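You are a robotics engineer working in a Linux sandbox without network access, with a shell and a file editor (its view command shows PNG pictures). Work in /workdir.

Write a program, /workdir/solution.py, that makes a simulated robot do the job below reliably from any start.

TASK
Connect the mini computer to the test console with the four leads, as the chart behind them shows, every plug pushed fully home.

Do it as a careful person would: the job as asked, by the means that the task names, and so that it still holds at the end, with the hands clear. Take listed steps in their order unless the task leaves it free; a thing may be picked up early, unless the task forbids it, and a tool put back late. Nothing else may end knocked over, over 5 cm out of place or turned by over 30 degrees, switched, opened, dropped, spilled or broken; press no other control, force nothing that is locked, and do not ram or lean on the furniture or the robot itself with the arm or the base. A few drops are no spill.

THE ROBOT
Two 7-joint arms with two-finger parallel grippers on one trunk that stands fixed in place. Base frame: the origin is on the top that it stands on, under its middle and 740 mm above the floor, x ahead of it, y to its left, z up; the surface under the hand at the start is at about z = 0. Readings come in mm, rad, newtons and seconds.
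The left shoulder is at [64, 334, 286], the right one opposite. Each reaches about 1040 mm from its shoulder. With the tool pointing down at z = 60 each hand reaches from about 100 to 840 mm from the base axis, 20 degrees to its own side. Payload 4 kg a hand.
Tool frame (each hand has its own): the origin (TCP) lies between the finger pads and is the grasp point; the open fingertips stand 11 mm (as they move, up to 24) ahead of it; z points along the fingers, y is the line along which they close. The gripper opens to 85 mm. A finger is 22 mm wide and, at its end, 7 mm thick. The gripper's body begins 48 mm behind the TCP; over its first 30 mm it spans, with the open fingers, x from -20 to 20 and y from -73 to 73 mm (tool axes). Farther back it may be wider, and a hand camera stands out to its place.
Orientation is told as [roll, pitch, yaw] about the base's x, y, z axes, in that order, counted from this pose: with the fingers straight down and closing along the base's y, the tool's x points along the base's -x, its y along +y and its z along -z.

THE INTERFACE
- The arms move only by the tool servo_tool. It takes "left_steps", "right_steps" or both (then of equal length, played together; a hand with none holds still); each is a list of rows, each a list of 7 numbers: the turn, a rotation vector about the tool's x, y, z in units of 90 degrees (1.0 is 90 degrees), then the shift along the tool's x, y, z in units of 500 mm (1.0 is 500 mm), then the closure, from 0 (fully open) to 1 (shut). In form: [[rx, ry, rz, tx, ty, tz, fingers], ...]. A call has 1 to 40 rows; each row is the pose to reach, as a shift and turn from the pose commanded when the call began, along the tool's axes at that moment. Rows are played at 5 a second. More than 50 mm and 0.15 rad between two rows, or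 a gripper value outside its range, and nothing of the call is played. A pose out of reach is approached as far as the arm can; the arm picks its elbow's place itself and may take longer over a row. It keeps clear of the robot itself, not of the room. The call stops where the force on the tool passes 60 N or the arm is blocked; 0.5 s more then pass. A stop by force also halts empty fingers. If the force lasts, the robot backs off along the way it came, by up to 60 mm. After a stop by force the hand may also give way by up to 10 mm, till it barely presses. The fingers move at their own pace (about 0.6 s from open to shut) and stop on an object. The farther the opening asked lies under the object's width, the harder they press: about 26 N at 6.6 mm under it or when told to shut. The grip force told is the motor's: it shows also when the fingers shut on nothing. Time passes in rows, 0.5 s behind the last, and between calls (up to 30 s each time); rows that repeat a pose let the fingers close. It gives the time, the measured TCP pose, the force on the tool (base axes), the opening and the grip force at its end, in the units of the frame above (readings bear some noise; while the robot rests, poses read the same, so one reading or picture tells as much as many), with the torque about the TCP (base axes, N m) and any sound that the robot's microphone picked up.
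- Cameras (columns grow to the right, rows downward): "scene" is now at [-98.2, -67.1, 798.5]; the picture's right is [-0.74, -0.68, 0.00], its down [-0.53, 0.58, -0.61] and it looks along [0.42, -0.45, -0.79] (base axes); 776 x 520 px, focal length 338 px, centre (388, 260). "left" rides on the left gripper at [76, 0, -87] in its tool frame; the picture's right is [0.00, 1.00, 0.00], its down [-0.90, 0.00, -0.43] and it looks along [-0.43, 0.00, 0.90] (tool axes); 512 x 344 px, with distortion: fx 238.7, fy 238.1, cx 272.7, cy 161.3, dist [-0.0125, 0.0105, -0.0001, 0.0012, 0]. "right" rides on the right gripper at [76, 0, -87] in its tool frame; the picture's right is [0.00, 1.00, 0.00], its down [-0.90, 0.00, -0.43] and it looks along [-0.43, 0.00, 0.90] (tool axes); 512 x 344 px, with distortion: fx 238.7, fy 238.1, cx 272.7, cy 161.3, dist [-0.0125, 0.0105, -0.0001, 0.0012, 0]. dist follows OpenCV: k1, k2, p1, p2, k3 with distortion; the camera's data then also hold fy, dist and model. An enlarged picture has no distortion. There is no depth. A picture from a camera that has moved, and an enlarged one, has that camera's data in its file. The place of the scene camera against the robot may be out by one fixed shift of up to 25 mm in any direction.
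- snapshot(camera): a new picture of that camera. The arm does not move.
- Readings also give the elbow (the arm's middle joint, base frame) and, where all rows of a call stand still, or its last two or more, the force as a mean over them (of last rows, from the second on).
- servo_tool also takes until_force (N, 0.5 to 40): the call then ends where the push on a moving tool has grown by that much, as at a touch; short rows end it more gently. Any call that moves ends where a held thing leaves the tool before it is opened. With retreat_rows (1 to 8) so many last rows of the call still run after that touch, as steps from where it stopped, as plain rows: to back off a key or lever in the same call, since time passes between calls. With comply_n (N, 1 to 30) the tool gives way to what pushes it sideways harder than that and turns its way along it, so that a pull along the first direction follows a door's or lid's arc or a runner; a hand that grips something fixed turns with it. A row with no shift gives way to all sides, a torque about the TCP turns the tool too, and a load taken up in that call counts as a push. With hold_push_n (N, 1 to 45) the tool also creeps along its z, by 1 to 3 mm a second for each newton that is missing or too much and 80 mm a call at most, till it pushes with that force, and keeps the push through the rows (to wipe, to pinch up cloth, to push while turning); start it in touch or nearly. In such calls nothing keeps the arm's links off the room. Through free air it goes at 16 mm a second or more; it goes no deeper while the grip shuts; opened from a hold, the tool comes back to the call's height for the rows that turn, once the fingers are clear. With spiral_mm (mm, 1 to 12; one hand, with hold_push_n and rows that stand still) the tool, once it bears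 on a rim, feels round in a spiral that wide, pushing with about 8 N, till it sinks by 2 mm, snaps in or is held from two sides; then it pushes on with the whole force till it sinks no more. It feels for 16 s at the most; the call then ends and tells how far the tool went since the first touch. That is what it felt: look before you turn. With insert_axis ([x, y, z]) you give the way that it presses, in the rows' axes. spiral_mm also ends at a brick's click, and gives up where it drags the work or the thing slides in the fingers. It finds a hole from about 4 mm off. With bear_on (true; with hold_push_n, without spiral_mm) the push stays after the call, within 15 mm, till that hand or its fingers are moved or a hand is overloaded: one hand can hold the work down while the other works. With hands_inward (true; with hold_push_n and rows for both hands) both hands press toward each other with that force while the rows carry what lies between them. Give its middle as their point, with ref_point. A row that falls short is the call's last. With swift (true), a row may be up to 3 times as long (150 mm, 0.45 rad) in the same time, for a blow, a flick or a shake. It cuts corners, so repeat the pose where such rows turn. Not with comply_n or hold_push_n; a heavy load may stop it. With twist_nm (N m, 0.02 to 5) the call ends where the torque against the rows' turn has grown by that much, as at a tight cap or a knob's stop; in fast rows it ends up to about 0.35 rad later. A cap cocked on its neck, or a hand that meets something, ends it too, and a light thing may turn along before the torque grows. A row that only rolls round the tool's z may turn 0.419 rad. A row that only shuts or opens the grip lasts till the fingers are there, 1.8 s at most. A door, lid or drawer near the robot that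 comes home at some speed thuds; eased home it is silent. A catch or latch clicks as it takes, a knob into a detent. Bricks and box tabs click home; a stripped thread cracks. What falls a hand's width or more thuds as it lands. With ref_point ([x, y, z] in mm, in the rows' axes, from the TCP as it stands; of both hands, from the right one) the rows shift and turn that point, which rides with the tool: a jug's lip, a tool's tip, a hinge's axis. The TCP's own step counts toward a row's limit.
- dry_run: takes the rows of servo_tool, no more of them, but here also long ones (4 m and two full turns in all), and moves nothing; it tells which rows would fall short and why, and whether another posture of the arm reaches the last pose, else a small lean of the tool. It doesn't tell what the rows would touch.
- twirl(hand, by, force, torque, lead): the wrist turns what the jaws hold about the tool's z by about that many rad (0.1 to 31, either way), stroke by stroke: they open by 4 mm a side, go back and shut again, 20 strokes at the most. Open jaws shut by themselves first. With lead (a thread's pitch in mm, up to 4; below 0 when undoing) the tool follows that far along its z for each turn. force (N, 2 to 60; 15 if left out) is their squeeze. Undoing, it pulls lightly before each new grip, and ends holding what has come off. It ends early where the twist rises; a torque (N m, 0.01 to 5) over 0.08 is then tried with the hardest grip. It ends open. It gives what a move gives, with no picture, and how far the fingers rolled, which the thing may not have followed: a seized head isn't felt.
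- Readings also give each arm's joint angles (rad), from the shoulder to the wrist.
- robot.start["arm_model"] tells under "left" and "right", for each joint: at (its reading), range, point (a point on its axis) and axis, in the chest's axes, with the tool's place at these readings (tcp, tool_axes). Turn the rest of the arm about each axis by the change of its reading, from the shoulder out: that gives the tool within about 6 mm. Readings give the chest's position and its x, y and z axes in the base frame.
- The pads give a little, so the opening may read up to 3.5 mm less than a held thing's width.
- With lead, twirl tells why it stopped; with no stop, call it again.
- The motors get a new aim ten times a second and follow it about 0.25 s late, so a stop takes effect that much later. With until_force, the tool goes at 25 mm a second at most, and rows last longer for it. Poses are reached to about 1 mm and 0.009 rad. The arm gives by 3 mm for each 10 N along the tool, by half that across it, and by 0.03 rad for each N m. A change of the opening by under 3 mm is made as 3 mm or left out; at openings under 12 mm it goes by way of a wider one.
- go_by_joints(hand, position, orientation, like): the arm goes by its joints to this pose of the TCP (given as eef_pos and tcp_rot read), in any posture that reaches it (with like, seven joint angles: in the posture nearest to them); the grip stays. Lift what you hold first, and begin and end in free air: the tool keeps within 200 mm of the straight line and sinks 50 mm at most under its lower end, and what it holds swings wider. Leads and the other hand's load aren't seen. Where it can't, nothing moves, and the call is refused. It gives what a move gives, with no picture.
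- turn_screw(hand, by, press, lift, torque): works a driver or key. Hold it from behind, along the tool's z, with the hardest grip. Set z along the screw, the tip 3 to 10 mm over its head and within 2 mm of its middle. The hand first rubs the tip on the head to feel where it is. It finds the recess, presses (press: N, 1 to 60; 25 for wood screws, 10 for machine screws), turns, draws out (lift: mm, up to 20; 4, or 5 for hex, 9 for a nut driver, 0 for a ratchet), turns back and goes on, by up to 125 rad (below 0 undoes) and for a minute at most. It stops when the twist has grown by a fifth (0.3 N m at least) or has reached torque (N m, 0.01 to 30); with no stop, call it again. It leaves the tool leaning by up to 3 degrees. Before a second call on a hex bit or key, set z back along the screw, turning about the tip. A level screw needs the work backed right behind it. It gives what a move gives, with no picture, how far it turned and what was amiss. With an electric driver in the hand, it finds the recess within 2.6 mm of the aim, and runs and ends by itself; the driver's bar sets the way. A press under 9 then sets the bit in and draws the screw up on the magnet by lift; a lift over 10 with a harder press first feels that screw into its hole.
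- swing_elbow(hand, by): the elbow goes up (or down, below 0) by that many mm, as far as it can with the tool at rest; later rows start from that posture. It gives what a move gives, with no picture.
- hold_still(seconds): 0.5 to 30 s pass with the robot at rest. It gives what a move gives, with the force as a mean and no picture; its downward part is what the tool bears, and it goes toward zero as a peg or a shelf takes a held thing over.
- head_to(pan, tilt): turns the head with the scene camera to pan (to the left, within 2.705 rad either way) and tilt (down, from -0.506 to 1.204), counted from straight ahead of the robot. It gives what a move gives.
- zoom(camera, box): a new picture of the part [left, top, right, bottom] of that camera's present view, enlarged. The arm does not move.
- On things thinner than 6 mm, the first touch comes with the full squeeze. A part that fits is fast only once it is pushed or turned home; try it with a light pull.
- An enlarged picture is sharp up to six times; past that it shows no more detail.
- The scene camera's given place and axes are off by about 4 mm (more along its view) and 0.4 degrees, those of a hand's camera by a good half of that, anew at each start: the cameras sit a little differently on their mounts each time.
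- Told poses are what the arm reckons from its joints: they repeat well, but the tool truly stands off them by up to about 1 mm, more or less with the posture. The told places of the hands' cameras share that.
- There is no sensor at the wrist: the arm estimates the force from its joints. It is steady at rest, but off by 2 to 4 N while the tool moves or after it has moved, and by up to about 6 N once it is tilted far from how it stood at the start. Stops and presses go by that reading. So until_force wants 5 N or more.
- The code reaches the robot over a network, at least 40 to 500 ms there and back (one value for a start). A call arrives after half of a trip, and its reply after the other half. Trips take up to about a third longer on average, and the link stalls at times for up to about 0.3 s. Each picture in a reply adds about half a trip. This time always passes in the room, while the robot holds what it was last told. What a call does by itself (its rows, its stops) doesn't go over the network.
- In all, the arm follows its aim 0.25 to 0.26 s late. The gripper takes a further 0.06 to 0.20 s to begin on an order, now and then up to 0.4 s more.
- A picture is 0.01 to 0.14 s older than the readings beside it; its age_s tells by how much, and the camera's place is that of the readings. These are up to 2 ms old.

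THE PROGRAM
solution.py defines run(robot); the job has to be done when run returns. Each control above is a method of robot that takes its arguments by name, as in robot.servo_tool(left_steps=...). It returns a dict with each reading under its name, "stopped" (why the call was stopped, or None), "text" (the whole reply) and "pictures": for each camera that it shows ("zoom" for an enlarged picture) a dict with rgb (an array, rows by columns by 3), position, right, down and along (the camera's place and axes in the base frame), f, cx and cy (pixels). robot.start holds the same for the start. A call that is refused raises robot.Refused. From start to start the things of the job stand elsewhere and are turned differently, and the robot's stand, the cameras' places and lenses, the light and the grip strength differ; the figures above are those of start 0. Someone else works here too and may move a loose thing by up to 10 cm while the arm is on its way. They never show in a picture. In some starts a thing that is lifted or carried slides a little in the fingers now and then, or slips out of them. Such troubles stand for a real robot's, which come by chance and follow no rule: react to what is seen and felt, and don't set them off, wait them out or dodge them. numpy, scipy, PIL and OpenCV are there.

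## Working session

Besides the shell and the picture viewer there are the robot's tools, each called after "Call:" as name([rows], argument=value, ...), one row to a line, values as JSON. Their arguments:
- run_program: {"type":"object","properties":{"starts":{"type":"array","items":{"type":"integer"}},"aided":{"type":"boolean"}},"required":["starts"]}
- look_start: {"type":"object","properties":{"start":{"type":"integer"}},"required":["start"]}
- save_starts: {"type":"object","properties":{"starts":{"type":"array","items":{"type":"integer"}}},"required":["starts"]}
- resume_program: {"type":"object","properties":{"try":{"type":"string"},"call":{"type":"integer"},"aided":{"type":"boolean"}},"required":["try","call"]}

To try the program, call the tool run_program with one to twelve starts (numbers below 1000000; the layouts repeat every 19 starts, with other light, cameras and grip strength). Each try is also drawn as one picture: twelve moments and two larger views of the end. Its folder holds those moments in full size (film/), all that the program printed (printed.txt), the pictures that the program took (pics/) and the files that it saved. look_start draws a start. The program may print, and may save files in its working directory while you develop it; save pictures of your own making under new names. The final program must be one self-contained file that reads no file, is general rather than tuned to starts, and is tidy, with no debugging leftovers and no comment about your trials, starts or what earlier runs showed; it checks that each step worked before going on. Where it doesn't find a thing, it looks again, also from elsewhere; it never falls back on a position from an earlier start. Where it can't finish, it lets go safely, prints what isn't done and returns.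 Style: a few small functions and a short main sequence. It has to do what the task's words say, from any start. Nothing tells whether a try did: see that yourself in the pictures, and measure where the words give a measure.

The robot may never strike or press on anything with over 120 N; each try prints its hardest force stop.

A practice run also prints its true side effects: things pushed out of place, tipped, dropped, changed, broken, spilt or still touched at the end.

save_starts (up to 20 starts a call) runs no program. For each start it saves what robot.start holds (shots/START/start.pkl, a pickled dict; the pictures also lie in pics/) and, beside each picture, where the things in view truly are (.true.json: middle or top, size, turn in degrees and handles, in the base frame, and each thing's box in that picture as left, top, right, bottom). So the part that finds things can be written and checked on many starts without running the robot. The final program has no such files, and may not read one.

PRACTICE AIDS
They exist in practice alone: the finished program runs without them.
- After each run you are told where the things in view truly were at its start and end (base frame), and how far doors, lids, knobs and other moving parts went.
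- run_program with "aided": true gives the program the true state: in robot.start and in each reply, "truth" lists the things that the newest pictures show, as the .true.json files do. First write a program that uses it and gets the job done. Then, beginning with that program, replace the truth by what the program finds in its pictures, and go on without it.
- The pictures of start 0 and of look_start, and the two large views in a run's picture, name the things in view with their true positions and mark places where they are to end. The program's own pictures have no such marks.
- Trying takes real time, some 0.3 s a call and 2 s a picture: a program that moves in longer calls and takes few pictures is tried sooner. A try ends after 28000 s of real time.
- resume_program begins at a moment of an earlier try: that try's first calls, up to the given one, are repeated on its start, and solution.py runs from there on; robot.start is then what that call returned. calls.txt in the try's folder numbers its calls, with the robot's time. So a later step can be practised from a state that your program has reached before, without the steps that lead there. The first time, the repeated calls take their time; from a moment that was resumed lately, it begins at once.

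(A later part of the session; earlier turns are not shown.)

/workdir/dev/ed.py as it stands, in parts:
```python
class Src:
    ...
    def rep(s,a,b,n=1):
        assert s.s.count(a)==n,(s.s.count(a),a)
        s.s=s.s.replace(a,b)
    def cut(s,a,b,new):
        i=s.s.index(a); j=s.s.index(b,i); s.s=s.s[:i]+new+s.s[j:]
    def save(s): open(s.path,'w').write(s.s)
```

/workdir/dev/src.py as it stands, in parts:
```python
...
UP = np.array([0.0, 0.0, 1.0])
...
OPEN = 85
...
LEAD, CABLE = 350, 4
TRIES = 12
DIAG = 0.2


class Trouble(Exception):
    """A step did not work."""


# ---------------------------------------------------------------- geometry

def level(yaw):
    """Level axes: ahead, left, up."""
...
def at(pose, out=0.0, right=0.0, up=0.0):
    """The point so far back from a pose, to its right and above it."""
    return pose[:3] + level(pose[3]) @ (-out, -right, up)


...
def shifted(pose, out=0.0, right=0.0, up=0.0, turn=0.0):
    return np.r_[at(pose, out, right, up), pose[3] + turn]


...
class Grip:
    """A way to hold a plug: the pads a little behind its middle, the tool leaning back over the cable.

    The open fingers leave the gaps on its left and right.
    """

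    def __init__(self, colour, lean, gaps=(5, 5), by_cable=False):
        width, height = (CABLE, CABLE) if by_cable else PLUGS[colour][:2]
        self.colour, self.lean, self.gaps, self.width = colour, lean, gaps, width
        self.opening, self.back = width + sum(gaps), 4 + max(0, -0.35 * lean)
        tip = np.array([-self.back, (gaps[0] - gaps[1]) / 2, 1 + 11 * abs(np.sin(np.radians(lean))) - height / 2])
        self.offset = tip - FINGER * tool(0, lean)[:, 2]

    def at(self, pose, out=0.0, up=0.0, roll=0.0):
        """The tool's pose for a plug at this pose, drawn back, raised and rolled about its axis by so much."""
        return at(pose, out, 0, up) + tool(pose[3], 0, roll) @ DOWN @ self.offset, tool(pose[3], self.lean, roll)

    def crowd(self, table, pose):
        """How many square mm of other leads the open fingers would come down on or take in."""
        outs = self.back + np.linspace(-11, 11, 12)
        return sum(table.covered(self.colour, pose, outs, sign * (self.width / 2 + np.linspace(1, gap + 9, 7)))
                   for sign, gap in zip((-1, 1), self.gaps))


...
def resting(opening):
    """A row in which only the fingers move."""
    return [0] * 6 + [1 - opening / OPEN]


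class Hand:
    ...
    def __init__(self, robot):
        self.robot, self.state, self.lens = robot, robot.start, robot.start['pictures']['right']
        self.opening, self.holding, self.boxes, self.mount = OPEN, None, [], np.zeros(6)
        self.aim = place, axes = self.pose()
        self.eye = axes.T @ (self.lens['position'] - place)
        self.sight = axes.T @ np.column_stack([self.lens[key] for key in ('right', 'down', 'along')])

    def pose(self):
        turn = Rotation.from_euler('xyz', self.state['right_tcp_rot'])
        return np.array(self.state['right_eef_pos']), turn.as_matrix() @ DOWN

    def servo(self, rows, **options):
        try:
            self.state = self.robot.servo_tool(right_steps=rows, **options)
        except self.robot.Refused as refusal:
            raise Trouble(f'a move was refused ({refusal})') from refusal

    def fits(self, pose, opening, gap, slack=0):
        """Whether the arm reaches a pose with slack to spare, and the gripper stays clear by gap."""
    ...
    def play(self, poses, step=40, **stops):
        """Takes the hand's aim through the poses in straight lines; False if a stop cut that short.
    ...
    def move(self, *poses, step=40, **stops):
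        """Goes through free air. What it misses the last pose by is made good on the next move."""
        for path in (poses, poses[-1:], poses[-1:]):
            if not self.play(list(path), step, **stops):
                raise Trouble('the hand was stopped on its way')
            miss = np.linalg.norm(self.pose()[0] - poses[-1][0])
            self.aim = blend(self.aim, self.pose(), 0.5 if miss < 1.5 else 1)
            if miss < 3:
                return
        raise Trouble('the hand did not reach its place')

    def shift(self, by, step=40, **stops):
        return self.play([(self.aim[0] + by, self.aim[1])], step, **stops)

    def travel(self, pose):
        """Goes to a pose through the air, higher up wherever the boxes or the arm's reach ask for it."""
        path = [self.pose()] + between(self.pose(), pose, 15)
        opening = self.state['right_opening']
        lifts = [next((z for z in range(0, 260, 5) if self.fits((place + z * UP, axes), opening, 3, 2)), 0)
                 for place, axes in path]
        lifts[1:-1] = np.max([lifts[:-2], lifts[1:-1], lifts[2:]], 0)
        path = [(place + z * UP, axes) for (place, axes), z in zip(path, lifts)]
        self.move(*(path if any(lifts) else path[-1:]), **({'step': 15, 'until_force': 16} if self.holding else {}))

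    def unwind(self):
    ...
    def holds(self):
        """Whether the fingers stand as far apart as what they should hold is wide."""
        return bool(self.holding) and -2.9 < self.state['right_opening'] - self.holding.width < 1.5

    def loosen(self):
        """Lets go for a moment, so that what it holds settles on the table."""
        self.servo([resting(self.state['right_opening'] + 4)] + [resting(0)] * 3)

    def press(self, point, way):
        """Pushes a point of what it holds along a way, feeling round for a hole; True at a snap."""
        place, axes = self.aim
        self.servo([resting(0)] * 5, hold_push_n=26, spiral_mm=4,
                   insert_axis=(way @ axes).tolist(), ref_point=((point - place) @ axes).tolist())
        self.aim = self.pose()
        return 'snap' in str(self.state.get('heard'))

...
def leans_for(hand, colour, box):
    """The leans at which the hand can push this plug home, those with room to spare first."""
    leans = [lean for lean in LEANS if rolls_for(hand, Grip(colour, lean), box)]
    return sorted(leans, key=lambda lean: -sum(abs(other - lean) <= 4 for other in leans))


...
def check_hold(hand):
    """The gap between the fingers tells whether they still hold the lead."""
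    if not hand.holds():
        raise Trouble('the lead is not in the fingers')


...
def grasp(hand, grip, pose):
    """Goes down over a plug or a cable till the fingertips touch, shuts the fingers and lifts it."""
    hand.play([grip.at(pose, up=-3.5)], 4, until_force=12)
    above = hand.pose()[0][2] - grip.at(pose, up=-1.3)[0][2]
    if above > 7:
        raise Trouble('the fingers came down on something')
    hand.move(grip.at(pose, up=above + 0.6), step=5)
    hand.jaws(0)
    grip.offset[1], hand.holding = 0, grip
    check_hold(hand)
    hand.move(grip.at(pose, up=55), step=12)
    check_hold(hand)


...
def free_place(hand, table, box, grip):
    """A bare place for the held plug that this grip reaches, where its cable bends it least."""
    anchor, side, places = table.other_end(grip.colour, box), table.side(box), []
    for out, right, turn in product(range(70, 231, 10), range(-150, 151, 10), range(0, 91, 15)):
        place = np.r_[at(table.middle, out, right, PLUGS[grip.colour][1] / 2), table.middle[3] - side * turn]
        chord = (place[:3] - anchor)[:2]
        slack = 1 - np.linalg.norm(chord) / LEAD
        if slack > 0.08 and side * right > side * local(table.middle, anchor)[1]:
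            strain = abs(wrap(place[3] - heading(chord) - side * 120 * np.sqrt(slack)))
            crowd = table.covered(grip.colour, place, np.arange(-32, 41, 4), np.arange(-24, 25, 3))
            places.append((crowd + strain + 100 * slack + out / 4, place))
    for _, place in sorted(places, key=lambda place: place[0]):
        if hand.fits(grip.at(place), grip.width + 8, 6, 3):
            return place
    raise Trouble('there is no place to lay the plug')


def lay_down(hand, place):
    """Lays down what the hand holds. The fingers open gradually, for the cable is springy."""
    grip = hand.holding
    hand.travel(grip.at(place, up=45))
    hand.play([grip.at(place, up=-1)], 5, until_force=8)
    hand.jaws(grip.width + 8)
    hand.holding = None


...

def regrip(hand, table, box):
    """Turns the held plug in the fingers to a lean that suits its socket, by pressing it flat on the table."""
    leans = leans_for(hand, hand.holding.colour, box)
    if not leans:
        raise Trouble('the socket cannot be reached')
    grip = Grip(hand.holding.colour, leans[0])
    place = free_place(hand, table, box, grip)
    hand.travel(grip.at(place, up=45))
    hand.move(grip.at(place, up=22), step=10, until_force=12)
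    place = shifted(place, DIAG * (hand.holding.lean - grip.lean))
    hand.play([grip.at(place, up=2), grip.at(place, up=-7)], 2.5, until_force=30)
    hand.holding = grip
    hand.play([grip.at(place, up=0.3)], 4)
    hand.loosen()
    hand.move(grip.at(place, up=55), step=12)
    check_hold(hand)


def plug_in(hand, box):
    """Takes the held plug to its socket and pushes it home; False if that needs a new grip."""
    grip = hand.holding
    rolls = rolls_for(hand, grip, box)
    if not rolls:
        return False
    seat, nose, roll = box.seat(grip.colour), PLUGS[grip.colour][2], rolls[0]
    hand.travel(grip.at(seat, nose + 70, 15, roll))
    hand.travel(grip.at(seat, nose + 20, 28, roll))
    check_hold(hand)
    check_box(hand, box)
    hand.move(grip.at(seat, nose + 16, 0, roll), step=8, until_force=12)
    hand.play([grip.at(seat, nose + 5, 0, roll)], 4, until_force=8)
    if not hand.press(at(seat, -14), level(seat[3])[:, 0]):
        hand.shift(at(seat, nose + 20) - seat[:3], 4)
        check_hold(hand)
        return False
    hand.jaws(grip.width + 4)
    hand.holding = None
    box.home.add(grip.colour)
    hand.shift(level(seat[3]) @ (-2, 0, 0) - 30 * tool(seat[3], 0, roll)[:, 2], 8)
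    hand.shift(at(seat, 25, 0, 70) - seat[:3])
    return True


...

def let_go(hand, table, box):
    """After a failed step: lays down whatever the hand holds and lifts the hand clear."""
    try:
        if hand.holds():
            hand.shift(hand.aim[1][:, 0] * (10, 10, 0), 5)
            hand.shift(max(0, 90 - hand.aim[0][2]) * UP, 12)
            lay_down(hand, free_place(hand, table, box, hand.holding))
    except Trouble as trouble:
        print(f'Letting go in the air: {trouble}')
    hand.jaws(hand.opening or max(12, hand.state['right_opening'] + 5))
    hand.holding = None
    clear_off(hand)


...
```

```bash
cd /workdir && cat dev/x3.py; cat dev/dbg.py; cat dev/build.sh; cat dev/sm.sh; cat dev/ed.py; ls; diff dev/src_v3.py dev/src.py
```

```text
def run(robot):
    global DIAG
    robot, hand, boxes = _restore(robot, '031_start114', 283)
    try:
        hand.holding = Grip('red', 28); hand.holding.offset[1] = 0
        P = [p for p in pickle.load(open('/workdir/runs/031_start114/pics.pkl', 'rb')) if p['n'] <= 283 and p['by'] in ('survey', '<listcomp>')][-2:]
        pictures = []
        for p in P:
            q = object.__new__(Picture); q.__dict__ = dict(p['pic']); q.rgb = q.rgb.astype(np.float32); q.grey = q.rgb.mean(2); pictures.append(q)
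        table = Table(pictures, boxes)
        def report(tag):
            r = robot.snapshot(camera='right'); place, axes = hand.pose(); g = hand.holding
            yaw = heading(-axes[:, 0]); centre = place - level(yaw) @ g.offset + level(yaw)[:, 0] * 4.5
            t = min((t for t in r['truth'] if t['name'] == 'red plug'), key=lambda t: np.linalg.norm(t['centre'] - centre))
            print(tag, 'ahead/left/up', (t['centre'] - centre) @ level(yaw), 'tilt', t['tilt'])
        report('before')
        regrip(hand, table, boxes[0])
        report('after')
        print(plug_in(hand, boxes[0]))
    finally:
        _save()


# ======== debug wrapper
import functools, pickle, time as _time
np.set_printoptions(precision=1, suppress=True, linewidth=200)
_U = np.array([1, -1, 0]) / np.sqrt(2); _V = np.array([1, 1, 0]) / np.sqrt(2)
def _w(p):
    p = np.asarray(p, float)
    return np.r_[p[:3] @ _U, p[:3] @ _V, p[2:]]
_SHOTS = False; _LOG = []; _N = [0, 0.0]; _PICS = []
def _log(*a): _LOG.append(f'[{_N[0]} {_N[1]:.0f}s] ' + ' '.join(str(x) for x in a))
def _s(x):
    if isinstance(x, Box): return x.name
    if isinstance(x, Grip): return f'Grip({x.colour},{x.lean:.0f},{x.gaps[0]}/{x.gaps[1]}{",cable" if x.width == 4 else ""})'
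    if isinstance(x, np.ndarray) and x.shape == (4,): return str(_w(x))
    if isinstance(x, tuple): return '(' + ','.join(_s(y) for y in x) + ')'
    if isinstance(x, float): return f'{x:.2f}'
    if isinstance(x, (str, int, bool)): return str(x)
    return ''
def _trace(name, before=True, after=False, owner=None):
    f = getattr(owner, name) if owner else globals()[name]
    @functools.wraps(f)
    def g(*a, **k):
        if before: _log('>', name, *[_s(x) for x in a])
        try: r = f(*a, **k)
        except Trouble as e: _log('! TROUBLE', name, e); raise
        if after: _log('<', name, _s(r), *([] if before else [_s(x) for x in a]))
        return r
    setattr(owner, name, g) if owner else globals().__setitem__(name, g)
for _n in ('find_boxes', 'calibrate', 'push_back', 'read_chart', 'take', 'lay_down', 'rake', 'plug_in', 'let_go', 'work_on', 'regrip', 'tow'): _trace(_n)
_trace('press', False, True, Hand)
for _n in ('fit_face', 'fit_plug', 'read_view'): _trace(_n, False, True)
_survey = survey
def survey(hand, boxes):
    t = _survey(hand, boxes)
    _log('SURVEY', 'mount', hand.mount[:3], {c: [str(_w(p) - np.r_[_w(t.middle)[:2], 0, 0]) for p in v] for c, v in t.plugs.items()})
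    return t
_check_hold = check_hold
def check_hold(hand):
    if _SHOTS and hand.holding.width > 5 and hand.aim[0][2] > 45: _shot(hand, 72)
    _check_hold(hand)
_look = Hand.look
def _look2(self, target, width):
    p = _look(self, target, width)
    import inspect as _i
    q = object.__new__(Picture); q.__dict__ = dict(p.__dict__); q.rgb = p.rgb.astype(np.uint8); del q.grey
    _PICS.append(dict(n=_N[0], by=_i.stack()[1].function, pic=q.__dict__, target=target, tool=self.pose(), mount=self.mount.copy(), opening=self.state['right_opening'], holding=self.holding and dict(self.holding.__dict__),
                      boxes=[dict(name=b.name, pose=b.pose.copy(), home=set(b.home), wanted=dict(b.wanted), pattern=b.pattern, backed=b.backed) for b in self.boxes]))
    return p
Hand.look = _look2
class _Proxy:
    def __init__(s, r): s._r = r; s.start = r.start; s.Refused = r.Refused
    def __getattr__(s, n):
        def call(**k):
            r = getattr(s._r, n)(**k); _N[0] += 1
            if 'right_eef_pos' in r:
                _N[1] = r['time_s']; R = Rotation.from_euler('xyz', r['right_tcp_rot']).as_euler('yxz', degrees=True)
                extra = {a: str(b)[:60] for a, b in r.items() if not a.startswith(('left', 'right_', 'right joints', 'chest', 'head')) and a not in ('text', 'truth', 'pictures', 'time_s') and b}
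                _log('   .', len(k.get('right_steps', [])), _w(r['right_eef_pos']), R * (-1, 1, 1), 'F', _w(r['right_force']), 'op', r['right_opening'], r['right_gripper_force'], 'q', np.degrees(r['right_joint angles']).astype(int)[[0, 1, 2, 4, 6]], extra or '')
            return r
        return call
_run = run
def run(robot):
    t0 = _time.process_time()
    try: _run(_Proxy(robot))
    finally:
        print('calls', _N[0], 'sim', _N[1], 'cpu', round(_time.process_time() - t0), *[f'{k} {sum(v in l for l in _LOG)}' for k, v in dict(blocked='< press False', regrips='> regrip', rakes='> rake', tows='> tow', unwinds='. 0 ').items()])
        open('log.txt', 'w').write('\n'.join(_LOG) + '\n'); pickle.dump(_PICS, open('pics.pkl', 'wb'))
def _resumed(robot):
    robot = _Proxy(robot)
    robot.start = dict(robot.start, pictures=robot.snapshot(camera='right')['pictures'])
    hand = Hand(robot)
    hand.opening = 0 if robot.start['right_gripper_force'] > 10 else robot.start['right_opening']
    return robot, hand
def _restore(robot, run, n):
    robot, hand = _resumed(robot)
    p = [p for p in pickle.load(open(f'/workdir/runs/{run}/pics.pkl', 'rb')) if p['n'] <= n][-1]
    boxes = []
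    for b in p['boxes']:
        boxes.append(Box(b['name'])); boxes[-1].__dict__.update(b)
    hand.boxes, hand.mount = boxes, p['mount']
    if p['holding']:
        hand.holding = object.__new__(Grip); hand.holding.__dict__.update(p['holding'])
    return robot, hand, boxes
def _pose(u, v, z, yaw): return np.r_[u * _U + v * _V + z * UP, yaw]
def _shot(hand, width=110):
    place, axes = hand.pose()
    return hand.look(place + axes @ (-5, 0, 19), width)
def _save():
    open('log.txt', 'w').write('\n'.join(_LOG) + '\n'); pickle.dump(_PICS, open('pics.pkl', 'wb'))
#!/bin/sh
cd /workdir; cat dev/src.py dev/dbg.py $1 > solution.py; python3 -c "import solution"
#!/bin/sh
# short log
grep -E 'SURVEY|TROUBLE work|> take|> lay|> rake|> plug_in|< press|> regrip|> tow|NOTE' runs/$1/log.txt | sed -e "s/SURVEY mount \[[^]]*\]//" -e "s/'//g" -e 's/  */ /g' -e 's/\.[0-9]//g' -e 's/\. / /g' -e 's/\.\]/]/g' -e 's/[a-z]*: \[\],* *//g' -e 's/! TROUBLE work_on/!!/' | cut -c1-200
class Src:
    def __init__(s, path='/workdir/dev/src.py'): s.path=path; s.s=open(path).read()
    def rep(s,a,b,n=1):
        assert s.s.count(a)==n,(s.s.count(a),a)
        s.s=s.s.replace(a,b)
    def cut(s,a,b,new):
        i=s.s.index(a); j=s.s.index(b,i); s.s=s.s[:i]+new+s.s[j:]
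    def save(s): open(s.path,'w').write(s.s)
dev
pics
runs
shots
solution.py
start0
36a37
> DIAG = 0.2
538c539
<         if abs(third) > 1.2:
---
>         if abs(third) > 0.6:
544a546,550
>     def wound(self):
>         """Whether the shoulder has flipped over, which leaves the first joint little room."""
>         _, second, third, *_ = self.state['right_joint angles']
>         return second < 0 and abs(third) > np.pi / 2
> 
769a776,777
>     if hand.wound():
>         raise Trouble('the arm has wound itself up')
820,821c828,830
<     hand.move(grip.at(place, up=25), step=10, until_force=12)
<     hand.play([grip.at(place, up=-7)], 2.5, until_force=30)
---
>     hand.move(grip.at(place, up=22), step=10, until_force=12)
>     place = shifted(place, DIAG * (hand.holding.lean - grip.lean))
>     hand.play([grip.at(place, up=2), grip.at(place, up=-7)], 2.5, until_force=30)
823c832
<     hand.move(grip.at(place, up=0.3), step=4)
---
>     hand.play([grip.at(place, up=0.3)], 4)
```

```bash
cd /workdir && ls runs | tail -8; cat runs/034*/printed.txt; cat runs/034*/log.txt | cut -c1-220; grep -A14 '> regrip' runs/031_start114/log.txt | cut -c1-220 | head -80
```

```text
030_start124
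030_start126
030_start128
030_start130
031_start114
032_start114
033_start114
034_start114
before ahead/left/up [-0.5 -0.2 -0.4] tilt 90
after ahead/left/up [-1.   0.3 -4.2] tilt 90
True
[1 0s] < fit_plug (0.81,[ 382.2 -211.9    5.5  156.4])  red [ 381.6 -212.3    5.5  157.2]
[2 0s] > regrip   computer
[3 511s]    . 14 [ 579.9 -180.2   71.3] [ -8.2  -0.3 135.3] F [-0.8 -1.  -0.8] op 20.0 42.8 q [-38  22   6 -13  12] 
[4 513s]    . 4 [ 579.8 -179.7   48.1] [ -7.9   0.  135.2] F [ 0.2 -0.8 -0.8] op 20.0 42.7 q [-39  26   3 -15  13] 
[5 517s]    . 14 [ 589.  -179.2   30.7] [ -7.9   0.  135.2] F [-0.4 -0.8 -1.2] op 20.0 42.6 q [-41  30   1 -15  13] {'stopped': 'stopped in row 14 (right hand): the force on the tool change', 'stopped in row 14 (right ha
[6 518s]    . 3 [ 587.9 -179.    30.3] [ -8.    0.  135.2] F [-0.3 -0.8  6.5] op 20.0 42.8 q [-41  30   1 -15  13] 
[7 520s]    . 4 [ 587.9 -179.2   30.3] [ -7.9   0.  135.2] F [-0.1 -0.8 -1.8] op 20.0 42.6 q [-41  30   1 -15  13] 
[8 522s]    . 6 [ 586.8 -179.3   82. ] [ -7.9   0.  135.2] F [-0.1  0.1 -1.1] op 20.0 42.2 q [-35  20   9 -12  11] 
[9 522s] > plug_in  computer
[10 532s]    . 19 [405.8 -67.4 117.1] [-8.   0.2 45.3] F [ 0.4 -1.7 -1.3] op 20.0 42.6 q [  61   14   65  -12 -119] 
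[11 536s]    . 5 [405.7 -17.4  84.7] [-8.   0.2 45.3] F [ 0.6 -1.1 -0.1] op 20.0 43.0 q [  53   24   52  -27 -113] 
[12 536s] < fit_face (0.27,[440.4  30.5   1.5  45.2])  [440.6  29.7   1.4  45.2] 
[13 538s]    . 5 [405.3 -13.3  57.5] [-8.   0.2 45.3] F [-0.1 -0.3 -0.8] op 20.0 42.7 q [  47   29   44  -35 -107] 
[14 539s]    . 4 [405.9  -1.7  57.4] [-8.   0.2 45.3] F [ 0.1 -1.3 -0.7] op 20.0 43.2 q [  48   30   44  -35 -108] 
[15 546s]    . 5 [406.3  16.1  61.4] [-10.5   0.8  44.8] F [ 1.  -2.8 -0.9] op 20.0 42.9 q [  52   33   47  -32 -114] {'stopped': 'stopped in row 5 (right hand): it sank and bears again, or i', 'the right tool went since
[15 546s] < press True   
[16 547s]    . 4 [406.3  16.1  61.3] [-10.5   0.8  44.8] F [ 0.  -1.7 -1.4] op 23.6 0.1 q [  52   33   47  -32 -114] 
[17 549s]    . 5 [406.3  14.3  91.4] [-10.5   0.8  44.8] F [ 0.1 -1.3 -0.9] op 23.6 0.1 q [  57   28   53  -25 -119] 
[18 550s]    . 3 [406.2 -10.9 161.7] [-10.4   0.8  44.8] F [ 0.9 -0.9 -1. ] op 23.6 0.1 q [  71   14   67   -9 -132] 
[112 173s] > regrip   computer
[113 176s]    . 6 [478.8 -43.9  71. ] [ 4.1 -0.1 75.4] F [-1.5 -0.9 -0.2] op 15.9 42.2 q [-20  21  -7  -4 -86] 
[114 178s]    . 4 [478.3 -45.1  50.6] [ 4.1 -0.1 75.4] F [ 0.6 -1.2 -0.7] op 15.9 42.7 q [-20  25  -7  -4 -86] 
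[115 182s]    . 14 [479.8 -45.8  25.9] [ 4.1 -0.1 75.3] F [ 1.1 -5.2 21.1] op 15.9 42.6 q [-20  31  -6  -4 -85] 
[116 183s]    . 3 [479.3 -45.2  26.4] [ 3.8  0.1 75.4] F [ 0.2 -0.5 -0.2] op 15.9 43.2 q [-19  30  -6  -5 -85] 
[117 184s]    . 4 [479.2 -45.   25.7] [ 3.8  0.1 75.4] F [-0.2 -1.2  0.5] op 15.9 43.4 q [-19  31  -6  -5 -85] 
[118 186s]    . 6 [478.9 -44.9  80.6] [ 3.9  0.1 75.4] F [ 0.4 -1.9 -0.1] op 15.9 43.0 q [-20  19  -7  -3 -88] 
[118 186s] > plug_in  computer
[119 189s]    . 7 [475.2 -68.4  91.9] [ 4.2  0.1 45. ] F [ 0.2 -0.2 -0.5] op 15.9 43.1 q [ -17   14    1  -11 -105] 
[120 192s]    . 5 [475.  -18.2  84.8] [ 4.2  0.1 45.1] F [-0.4 -1.1 -1.9] op 15.9 42.8 q [  -6   18    2  -11 -115] 
[121 192s] < fit_face (0.50,[440.6  30.2   1.5  45.2])  [440.1  30.2   1.1  45.3] 
[122 194s]    . 5 [474.7 -13.8  57.2] [ 3.8  0.  45.5] F [ 0.5 -0.9  0. ] op 15.9 42.9 q [  -7   24    0  -13 -113] 
[123 195s]    . 4 [475.3  -3.7  57.9] [ 4.1  0.1 45.1] F [ 1.  -2.3 -1.6] op 15.9 42.7 q [  -5   24    0  -14 -114] 
[124 201s]    . 5 [475.8  10.5  57.4] [ 2.3  0.3 44.6] F [ 0.8 -2.7 -0.5] op 15.9 42.8 q [   1   25    4  -13 -119] {'stopped': 'stopped in row 5 (right hand): it sank and bears again, or i', 'the right tool went since t
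[124 201s] < press True   
--
[231 398s] > regrip   computer
[232 402s]    . 7 [ 464.9 -134.3   72.2] [ 13.7  -0.1 105.5] F [-0.2 -1.6 -1.6] op 14.0 42.8 q [-47  23  -8  -9 -26] 
[233 404s]    . 4 [ 464.5 -134.4   52.1] [ 13.9  -0.1 105. ] F [ 0.1 -0.5  0.9] op 14.0 43.0 q [-47  27  -8 -10 -25] 
[234 407s]    . 14 [ 465.3 -135.4   28.3] [ 14.6  -0.2 104.9] F [ 2.8 -2.  25.3] op 14.0 42.3 q [-48  33  -9 -10 -24] 
[235 408s]    . 3 [ 465.1 -135.1   28.6] [ 14.3   0.1 105.3] F [ 2.1 -2.1  5.6] op 14.0 42.3 q [-47  32  -8 -10 -24] 
[236 410s]    . 4 [ 464.9 -135.1   29.1] [ 14.2   0.2 105.4] F [-0.6 -2.1 -0.7] op 14.0 42.7 q [-47  32  -8 -10 -24] 
[237 412s]    . 6 [ 463.3 -134.4   80.2] [ 13.9   0.1 104.9] F [ 0.1 -1.  -0.9] op 14.0 43.0 q [-46  21  -7 -10 -26] 
[237 412s] > plug_in  computer
[238 416s]    . 10 [509.9 -76.9  71.7] [13.9 -0.  45.4] F [-0.9 -1.3 -1. ] op 14.0 42.7 q [-40  22  -5 -43 -57] 
[239 419s]    . 5 [510.8 -26.2  85.6] [13.9 -0.1 45.5] F [-0.3 -1.1 -1.2] op 14.0 42.8 q [-25  20  -1 -40 -72] 
[240 419s] < fit_face (0.56,[440.7  29.7   1.6  45.2])  [440.1  29.9   1.3  45.2] 
[241 421s]    . 5 [509.8 -22.8  57.3] [13.9 -0.1 44.9] F [-1.1 -0.5 -0.9] op 14.0 42.6 q [-31  26 -10 -48 -64] 
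[242 422s]    . 4 [510.5 -11.5  57.2] [13.9 -0.1 44.9] F [ 0.4 -1.2  0.2] op 14.0 42.9 q [-28  26  -9 -48 -66] 
[243 427s]    . 5 [510.7   8.5  59.2] [12.3  0.7 44.9] F [-1.  -3.3 -2.3] op 14.0 42.8 q [-17  26  -1 -44 -75] {'stopped': 'stopped in row 5 (right hand): it sank and bears again, or i', 'the right tool went since the fi
[243 427s] < press True   
--
[283 500s] > regrip   computer
[284 509s]    . 14 [ 579.3 -179.8   71.2] [ -8.    0.1 135.5] F [-1.8 -0.8 -0.6] op 20.0 42.8 q [-36  22   7 -13  12] 
[285 511s]    . 3 [ 579.9 -179.1   51.3] [ -8.    0.1 135. ] F [-0.6 -0.8 -0.5] op 20.0 42.4 q [-39  26   4 -14  12] 
[286 514s]    . 14 [ 585.  -179.7   33.1] [ -8.5   0.  135. ] F [-0.6 -0.9 -0.6] op 20.0 43.3 q [-41  30   1 -15  13] {'stopped': 'stopped in row 14 (right hand): the force on the tool change', 'stopped in row 14 (right 
[287 516s]    . 4 [ 584.6 -179.6   32.8] [ -8.7   0.  135. ] F [ 3.7  0.1 14.3] op 20.0 42.2 q [-42  30   0 -15  13] 
[288 517s]    . 3 [ 583.7 -179.7   32.6] [ -8.4   0.1 135.3] F [ 6.6  0.1 27.4] op 20.0 42.9 q [-42  30   0 -14  13] 
[289 518s]    . 3 [ 583.7 -179.4   28.7] [ -8.8   0.2 135.2] F [11.  -3.  30.3] op 20.0 43.0 q [-42  31   0 -15  13] 
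[289 518s] ! TROUBLE regrip the hand did not reach its place
[289 518s] ! TROUBLE work_on the hand did not reach its place
[289 518s] > let_go   computer
[290 519s]    . 3 [ 584.1 -179.7   25.3] [ -7.1   0.  135.2] F [-0.3 -0.4 27. ] op 20.0 43.0 q [-41  31   1 -14  13] 
[291 521s]    . 7 [ 583.2 -179.7   75.9] [ -6.9   0.1 135.3] F [-0.6 -0.3 -1.6] op 20.0 42.9 q [-35  21   8 -12  10] 
[291 521s] > lay_down  [ 576.5 -179.6    5.5  135.2]
[292 524s]    . 3 [ 568.2 -180.2   57.3] [ -5.8  -0.4 135.3] F [ 0.1 -0.6 -1.3] op 20.0 42.8 q [-39  24   5 -13  12] 
[293 525s]    . 3 [ 580.3 -179.3   71.2] [ -8.4   0.1 135.2] F [-1.  -0.3 -1.2] op 20.0 43.2 q [-37  22   7 -13  11] 
--
[334 599s] > regrip   computer
[335 607s]    . 13 [ 579.8 -179.2   71.3] [ -8.1  -0.3 135.3] F [-0.9  0.1 -1. ] op 20.0 43.2 q [-25  22  22 -39  38] 
[336 609s]    . 4 [ 579.7 -179.2   51.8] [ -8.1   0.2 135.2] F [-0.7 -0.1 -1.4] op 20.0 43.0 q [-32  26  13 -44  42] 
[337 612s]    . 14 [ 581.8 -179.6   32.9] [ -8.1   0.1 135.1] F [-0.6 -0.6 -1.9] op 20.0 42.8 q [-39  30   3 -46  44] {'stopped': 'stopped in row 13 (right hand): the force on the tool change', 'stopped in row 13 (right 
[338 613s]    . 3 [ 580.1 -179.3   32.3] [ -8.1   0.1 135.7] F [ 1.7  0.1 14.1] op 20.0 42.7 q [-41  30   2 -46  44] 
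[339 615s]    . 3 [ 580.5 -179.8   30.3] [ -8.4   0.  134.9] F [ 1.8 -0.2 25.3] op 20.0 42.7 q [-42  30   0 -46  44] 
[340 616s]    . 2 [ 581.3 -179.4   27.2] [ -7.9   0.  135.4] F [ 2.8 -2.1 24.9] op 20.0 42.3 q [-42  31   0 -46  44] 
[341 618s]    . 4 [ 581.2 -179.4   27.6] [ -7.9   0.  135.4] F [-0.9 -0.4  0.4] op 20.0 43.0 q [-42  31   0 -46  44] 
[342 620s]    . 6 [ 574.9 -179.8   72. ] [ -7.6  -0.2 134.9] F [-0.3 -0.1 -1.7] op 20.0 43.1 q [-24  22  23 -38  37] 
[343 621s]    . 2 [ 579.3 -179.3   80.9] [ -7.6  -0.2 135.4] F [-0.4 -1.6 -1.8] op 20.0 42.8 q [-21  21  26 -35  35] 
[343 621s] > plug_in  computer
[344 631s]    . 23 [406.  -66.5 116.6] [-8.1 -0.1 45.4] F [ 0.6  0.1 -2.2] op 20.0 42.7 q [ 72  29  90 -32 -89] 
[345 634s]    . 5 [404.9 -17.3  84. ] [-8.1 -0.2 45.4] F [ 0.4 -0.3 -2.2] op 20.0 42.7 q [ 67  37  76 -44 -89] 
[346 634s] < fit_face (0.28,[440.4  30.4   1.4  45.1])  [440.1  29.7   0.9  45.3] 
[347 636s]    . 5 [405.4 -13.1  56.5] [-8.1 -0.2 45.4] F [ 0.6 -1.  -0.6] op 20.0 43.4 q [ 61  40  68 -53 -84] 
```

```bash
cd /workdir && for r in runs/02[3-9]* runs/031*; do [ -f $r/log.txt ] && echo "$r tows $(grep -c '> tow' $r/log.txt) regrips $(grep -c '> regrip' $r/log.txt) stops $(grep -c 'TROUBLE work_on the hand was stopped' $r/log.txt)"; done | awk '$3>0||$7>0'; cat runs/030_start114/printed.txt; cat runs/030_start126/printed.txt
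```

```text
runs/024_start65 tows 1 regrips 2 stops 0
runs/026_start73 tows 2 regrips 4 stops 0
runs/026_start76 tows 1 regrips 4 stops 0
runs/031_start114 tows 2 regrips 4 stops 0
red lead, computer: the hand did not reach its place
red lead, computer: the plug does not go in
red lead, computer: the lead is not in the fingers
red lead, computer: the hand was stopped on its way
The black lead has come out of the console.
black lead, console: the lead is not in the fingers
black lead, console: the hand did not reach its place
The white lead has come out of the computer.
white lead, computer: the plug is not where it was
white lead, computer: the plug is not where it was
white lead, computer: the plug is not where it was
black lead, console: the lead is not in the fingers
The blue lead has come out of the computer.
The black lead has come out of the computer.
black lead, computer: there is no place to lay the plug
Letting go in the air: there is no place to lay the plug
black lead, computer: the cable cannot be reached
blue lead, computer: the hand was stopped on its way
blue lead, computer: the lead is not in the fingers
blue lead, computer: the hand was stopped on its way
The blue lead has come out of the console.
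blue lead, console: the lead is not in the fingers
The white lead has come out of the console.
blue lead, console: the plug does not go in
blue lead, computer: the plug does not go in
red lead, computer: the plug is not where it was
white lead, computer: the lead is not in the fingers
white lead, computer: the lead is not in the fingers
The white lead has come out of the console.
white lead, computer: the plug is not where it was
white lead, computer: the plug is not where it was
blue lead, computer: the plug cannot be reached
blue lead, computer: the cable cannot be reached
blue lead, computer: the plug cannot be reached
blue lead, computer: the plug cannot be reached
blue lead, computer: the cable cannot be reached
blue lead, computer: the cable cannot be reached
red lead, computer: the plug is not where it was
red lead, computer: the hand did not reach its place
red lead, computer: the lead is not in the fingers
red lead, computer: the plug is not where it was
red lead, computer: the plug is not where it was
Not done: the white lead is not plugged into the computer.
Not done: the blue lead is not plugged into the computer.
Not done: the red lead is not plugged into the computer.
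black lead, computer: the lead is not in the fingers
black lead, computer: the lead is not in the fingers
All four leads are plugged in.
```

```bash
cd /workdir && cat > /tmp/e.py <<'EOF'
import sys; sys.path.insert(0, '/workdir/dev')
from ed import Src
s = Src()
s.rep("TRIES = 12\nDIAG = 0.2\n", "TRIES = 12\n")
s.rep('''    """A step did not work."""
''', '''    """A step did not work."""


class Snag(Trouble):
    """The hand, or what it holds, has met something on its way."""
''')
s.rep("raise Trouble('the hand was stopped on its way')", "raise Snag('the hand was stopped on its way')")
s.rep('''        self.opening, self.holding, self.boxes, self.mount = OPEN, None, [], np.zeros(6)
''', '''        self.opening, self.holding, self.taken_from, self.boxes, self.mount = OPEN, None, None, [], np.zeros(6)
''')
s.rep('''        self.opening, self.back = width + sum(gaps), 4 + max(0, -0.35 * lean)
''', '''        self.opening, self.back, self.pull = width + sum(gaps), 4 + max(0, -0.35 * lean), 10 if by_cable else 16
''')
s.rep('''    The open fingers leave the gaps on its left and right.
''', '''    The open fingers leave the gaps on its left and right. A force over pull means that the lead has caught.
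''')
s.rep('''        self.move(*(path if any(lifts) else path[-1:]), **({'step': 15, 'until_force': 16} if self.holding else {}))
''', '''        care = {'step': 15, 'until_force': self.holding.pull} if self.holding else {}
        self.move(*(path if any(lifts) else path[-1:]), **care)
''')
s.cut("    def loosen(self):", "    def press(", '''    def loosen(self, sink=0.0):
        """Lets go for a moment, so that what it holds settles on the table, and takes hold again so much lower."""
        wider, down = resting(self.state['right_opening'] + 4), [0, 0, 0, *-sink * self.aim[1][2] / 500]
        self.servo([wider] + [down + wider[6:]] * (2 if sink else 0) + [down + [1]] * 3)
        self.aim = self.pose()

''')
s.rep('''    grip.offset[1], hand.holding = 0, grip
    check_hold(hand)
    hand.move(grip.at(pose, up=55), step=12)
''', '''    grip.offset[1], hand.holding, hand.taken_from = 0, grip, pose
    check_hold(hand)
    hand.move(grip.at(pose, up=55), step=12, until_force=grip.pull)
''')
s.rep('''    """A bare place for the held plug that this grip reaches, where its cable bends it least."""
''', '''    """A bare place for the held plug that this grip reaches, where its cable bends it least; or None."""
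''')
s.cut("    for _, place in sorted(places, key=lambda place: place[0]):", "def lay_down", '''    return next((place for _, place in sorted(places, key=lambda place: place[0])
                 if hand.fits(grip.at(place), grip.width + 8, 6, 3)), None)


''')
s.cut("def regrip(", "def plug_in(", '''def regrip(hand, table, box):
    """Turns the held plug in the fingers to a lean that suits its socket, by pressing it flat on the table.

    The hand goes down at a slant, so that the plug's lower end tips over without sliding.
    """
    leans = leans_for(hand, hand.holding.colour, box)
    if not leans:
        raise Trouble('the socket cannot be reached')
    grip = Grip(hand.holding.colour, leans[0])
    place = free_place(hand, table, box, grip)
    if place is None:
        raise Trouble('there is no place to lay the plug')
    hand.travel(grip.at(place, up=45))
    hand.move(grip.at(place, up=22), step=10, until_force=12)
    place = shifted(place, 0.2 * (hand.holding.lean - grip.lean))
    hand.play([grip.at(place, up=2), grip.at(place, up=-7)], 2.5, until_force=36)
    hand.holding, hand.taken_from = grip, place
    hand.play([grip.at(place, up=0.3)], 4)
    hand.loosen()
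    above = hand.aim[0][2] - grip.at(place, up=0.3)[0][2]
    if above > 1.5:
        hand.loosen(above)
    hand.move(grip.at(place, up=55), step=12, until_force=grip.pull)
    check_hold(hand)


''')
s.cut("def let_go(", "    except Trouble as trouble:\n        print(f'Letting go", '''def let_go(hand, table, box, snagged):
    """After a failed step: lays down whatever the hand holds and lifts the hand clear.

    A lead that has caught on something goes back to where it lay.
    """
    try:
        if hand.holds():
            hand.shift(hand.aim[1][:, 0] * (10, 10, 0), 5)
            hand.shift(max(0, 90 - hand.aim[0][2]) * UP, 12, until_force=10)
            place = None if snagged else free_place(hand, table, box, hand.holding)
            lay_down(hand, hand.taken_from if place is None else place)
''')
s.rep("            let_go(hand, table, box)\n", "            let_go(hand, table, box, isinstance(trouble, Snag))\n")
s.save()
EOF
python3 /tmp/e.py && sed -i 's/^    global DIAG$//' dev/x3.py && sh dev/build.sh dev/x3.py && awk 'length>120' dev/src.py
```

```text
(no output)
```

Call:
resume_program(try="031_start114", call=283, aided=true)

```text
start 114: the program ran to its end; ended at 554 s after 19 calls; force stops 0; side effects: none; picture: runs/035_start114/film.png
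truly, at the start (base frame, mm): black power lead middle [312.0, -459.0, 3.0]; black plug middle [195.0, -327.0, 6.0], turned 40.0 degrees; black plug middle [424.0, -596.0, 6.0], turned -140.0 degrees; red video lead middle [237.0, -544.0, 3.0]; red plug middle [115.0, -417.0, 6.0], turned 43.0 degrees; red plug middle [355.0, -676.0, 6.0], turned -137.0 degrees; white usb lead middle [379.0, -409.0, 3.0]; white plug middle [251.0, -289.0, 5.0], turned 46.0 degrees; white plug middle [503.0, -536.0, 5.0], turned -134.0 degrees; blue network lead middle [264.0, -499.0, 3.0]; blue plug middle [136.0, -374.0, 6.0], turned 45.0 degrees; blue plug middle [387.0, -628.0, 6.0], turned -135.0 degrees; teal staff t-shirt middle [350.0, 19.0, 56.0], its own corners (two of the hem, then the upper outer ends) [[269.0, -25.0, 6.0], [316.0, -4.0, 5.0], [323.0, -91.0, 19.0], [337.0, -64.0, 5.0]], the middle of its top edge [374.0, 48.0, 100.0], 10% lying open; white washing tub middle [350.0, 21.0, 40.0], turned -45.0 degrees; mini computer middle [364.0, -260.0, 30.0], turned -44.0 degrees
truly, at the end (base frame, mm): black power lead middle [291.0, -380.0, 23.0]; black plug middle [278.0, -247.0, 36.0], turned -44.0 degrees; black plug middle [426.0, -395.0, 36.0], turned -46.0 degrees; red video lead middle [316.0, -405.0, 28.0]; red plug middle [302.0, -272.0, 36.0], turned -45.0 degrees; red plug middle [451.0, -420.0, 36.0], turned -46.0 degrees; white usb lead middle [367.0, -454.0, 20.0]; white plug middle [352.0, -321.0, 36.0], turned -45.0 degrees; white plug middle [500.0, -470.0, 36.0], turned -45.0 degrees; blue network lead middle [358.0, -463.0, 21.0]; blue plug middle [378.0, -344.0, 36.0], turned -45.0 degrees; blue plug middle [477.0, -444.0, 36.0], turned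 -45.0 degrees; mini computer middle [380.0, -244.0, 30.0], turned -45.0 degrees; test console middle [528.0, -393.0, 56.0], turned -45.0 degrees; teal staff t-shirt middle [350.0, 19.0, 56.0], its own corners (two of the hem, then the upper outer ends) [[269.0, -25.0, 6.0], [316.0, -4.0, 5.0], [323.0, -91.0, 19.0], [337.0, -64.0, 5.0]], the middle of its top edge [374.0, 48.0, 100.0], 10% lying open; white washing tub middle [350.0, 21.0, 40.0], turned -45.0 degrees
before ahead/left/up [-0.5 -0.2 -0.4] tilt 90
after ahead/left/up [3.1 0.1 1.3] tilt 89
True
```

```bash
cd /workdir && cat runs/035*/log.txt | cut -c1-260 | head -12
```

```text
[1 0s] < fit_plug (0.81,[ 382.2 -211.9    5.5  156.4])  red [ 381.6 -212.3    5.5  157.2]
[2 0s] > regrip   computer
[3 512s]    . 14 [ 579.8 -180.    71.3] [ -8.1   0.  135.2] F [-0.1 -1.  -1.8] op 20.0 42.8 q [-37  22   7 -13  12] 
[4 513s]    . 4 [ 580.  -179.3   48.6] [ -8.1   0.  135.2] F [-0.6 -0.5 -0.3] op 20.0 42.7 q [-39  26   3 -15  13] 
[5 517s]    . 14 [ 589.6 -179.2   28.9] [ -8.2   0.  135.2] F [-0.7 -1.4 23.3] op 20.0 42.9 q [-41  31   1 -15  13] 
[6 518s]    . 3 [ 588.9 -179.2   28.4] [ -8.3   0.  135.2] F [ 1.7 -1.1  3.9] op 20.0 42.8 q [-42  31   0 -15  13] 
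[7 520s]    . 4 [ 588.7 -179.3   28.4] [ -8.3   0.  135.2] F [-0.3  0.1 -1. ] op 20.0 42.7 q [-41  31   0 -15  13] 
[8 523s]    . 6 [ 587.  -179.5   25.4] [ -7.7   0.  135.1] F [-0.7 -0.1  2.7] op 20.0 42.4 q [-41  31   1 -15  13] 
[9 526s]    . 6 [ 586.6 -179.5   80.5] [ -8.3   0.  135.1] F [-0.4  0.2 -1.3] op 20.0 42.4 q [-35  20   8 -12  11] 
[10 526s] > plug_in  computer
[11 536s]    . 20 [405.7 -67.4 116.2] [-8.  -0.1 45.3] F [ 0.4 -1.2 -0.4] op 20.0 42.8 q [  48   10   48   -4 -131] 
[12 540s]    . 5 [405.5 -17.4  84.6] [-8.  -0.1 45.3] F [ 0.3 -1.   0.1] op 20.0 42.6 q [  44   21   39  -17 -125] 
```

```bash
cd /workdir && sed -i 's/    if above > 1.5:/    if above > 2.5:/' dev/src.py && sh dev/build.sh && cp dev/src.py dev/src_v4.py
```

```text
(no output)
```

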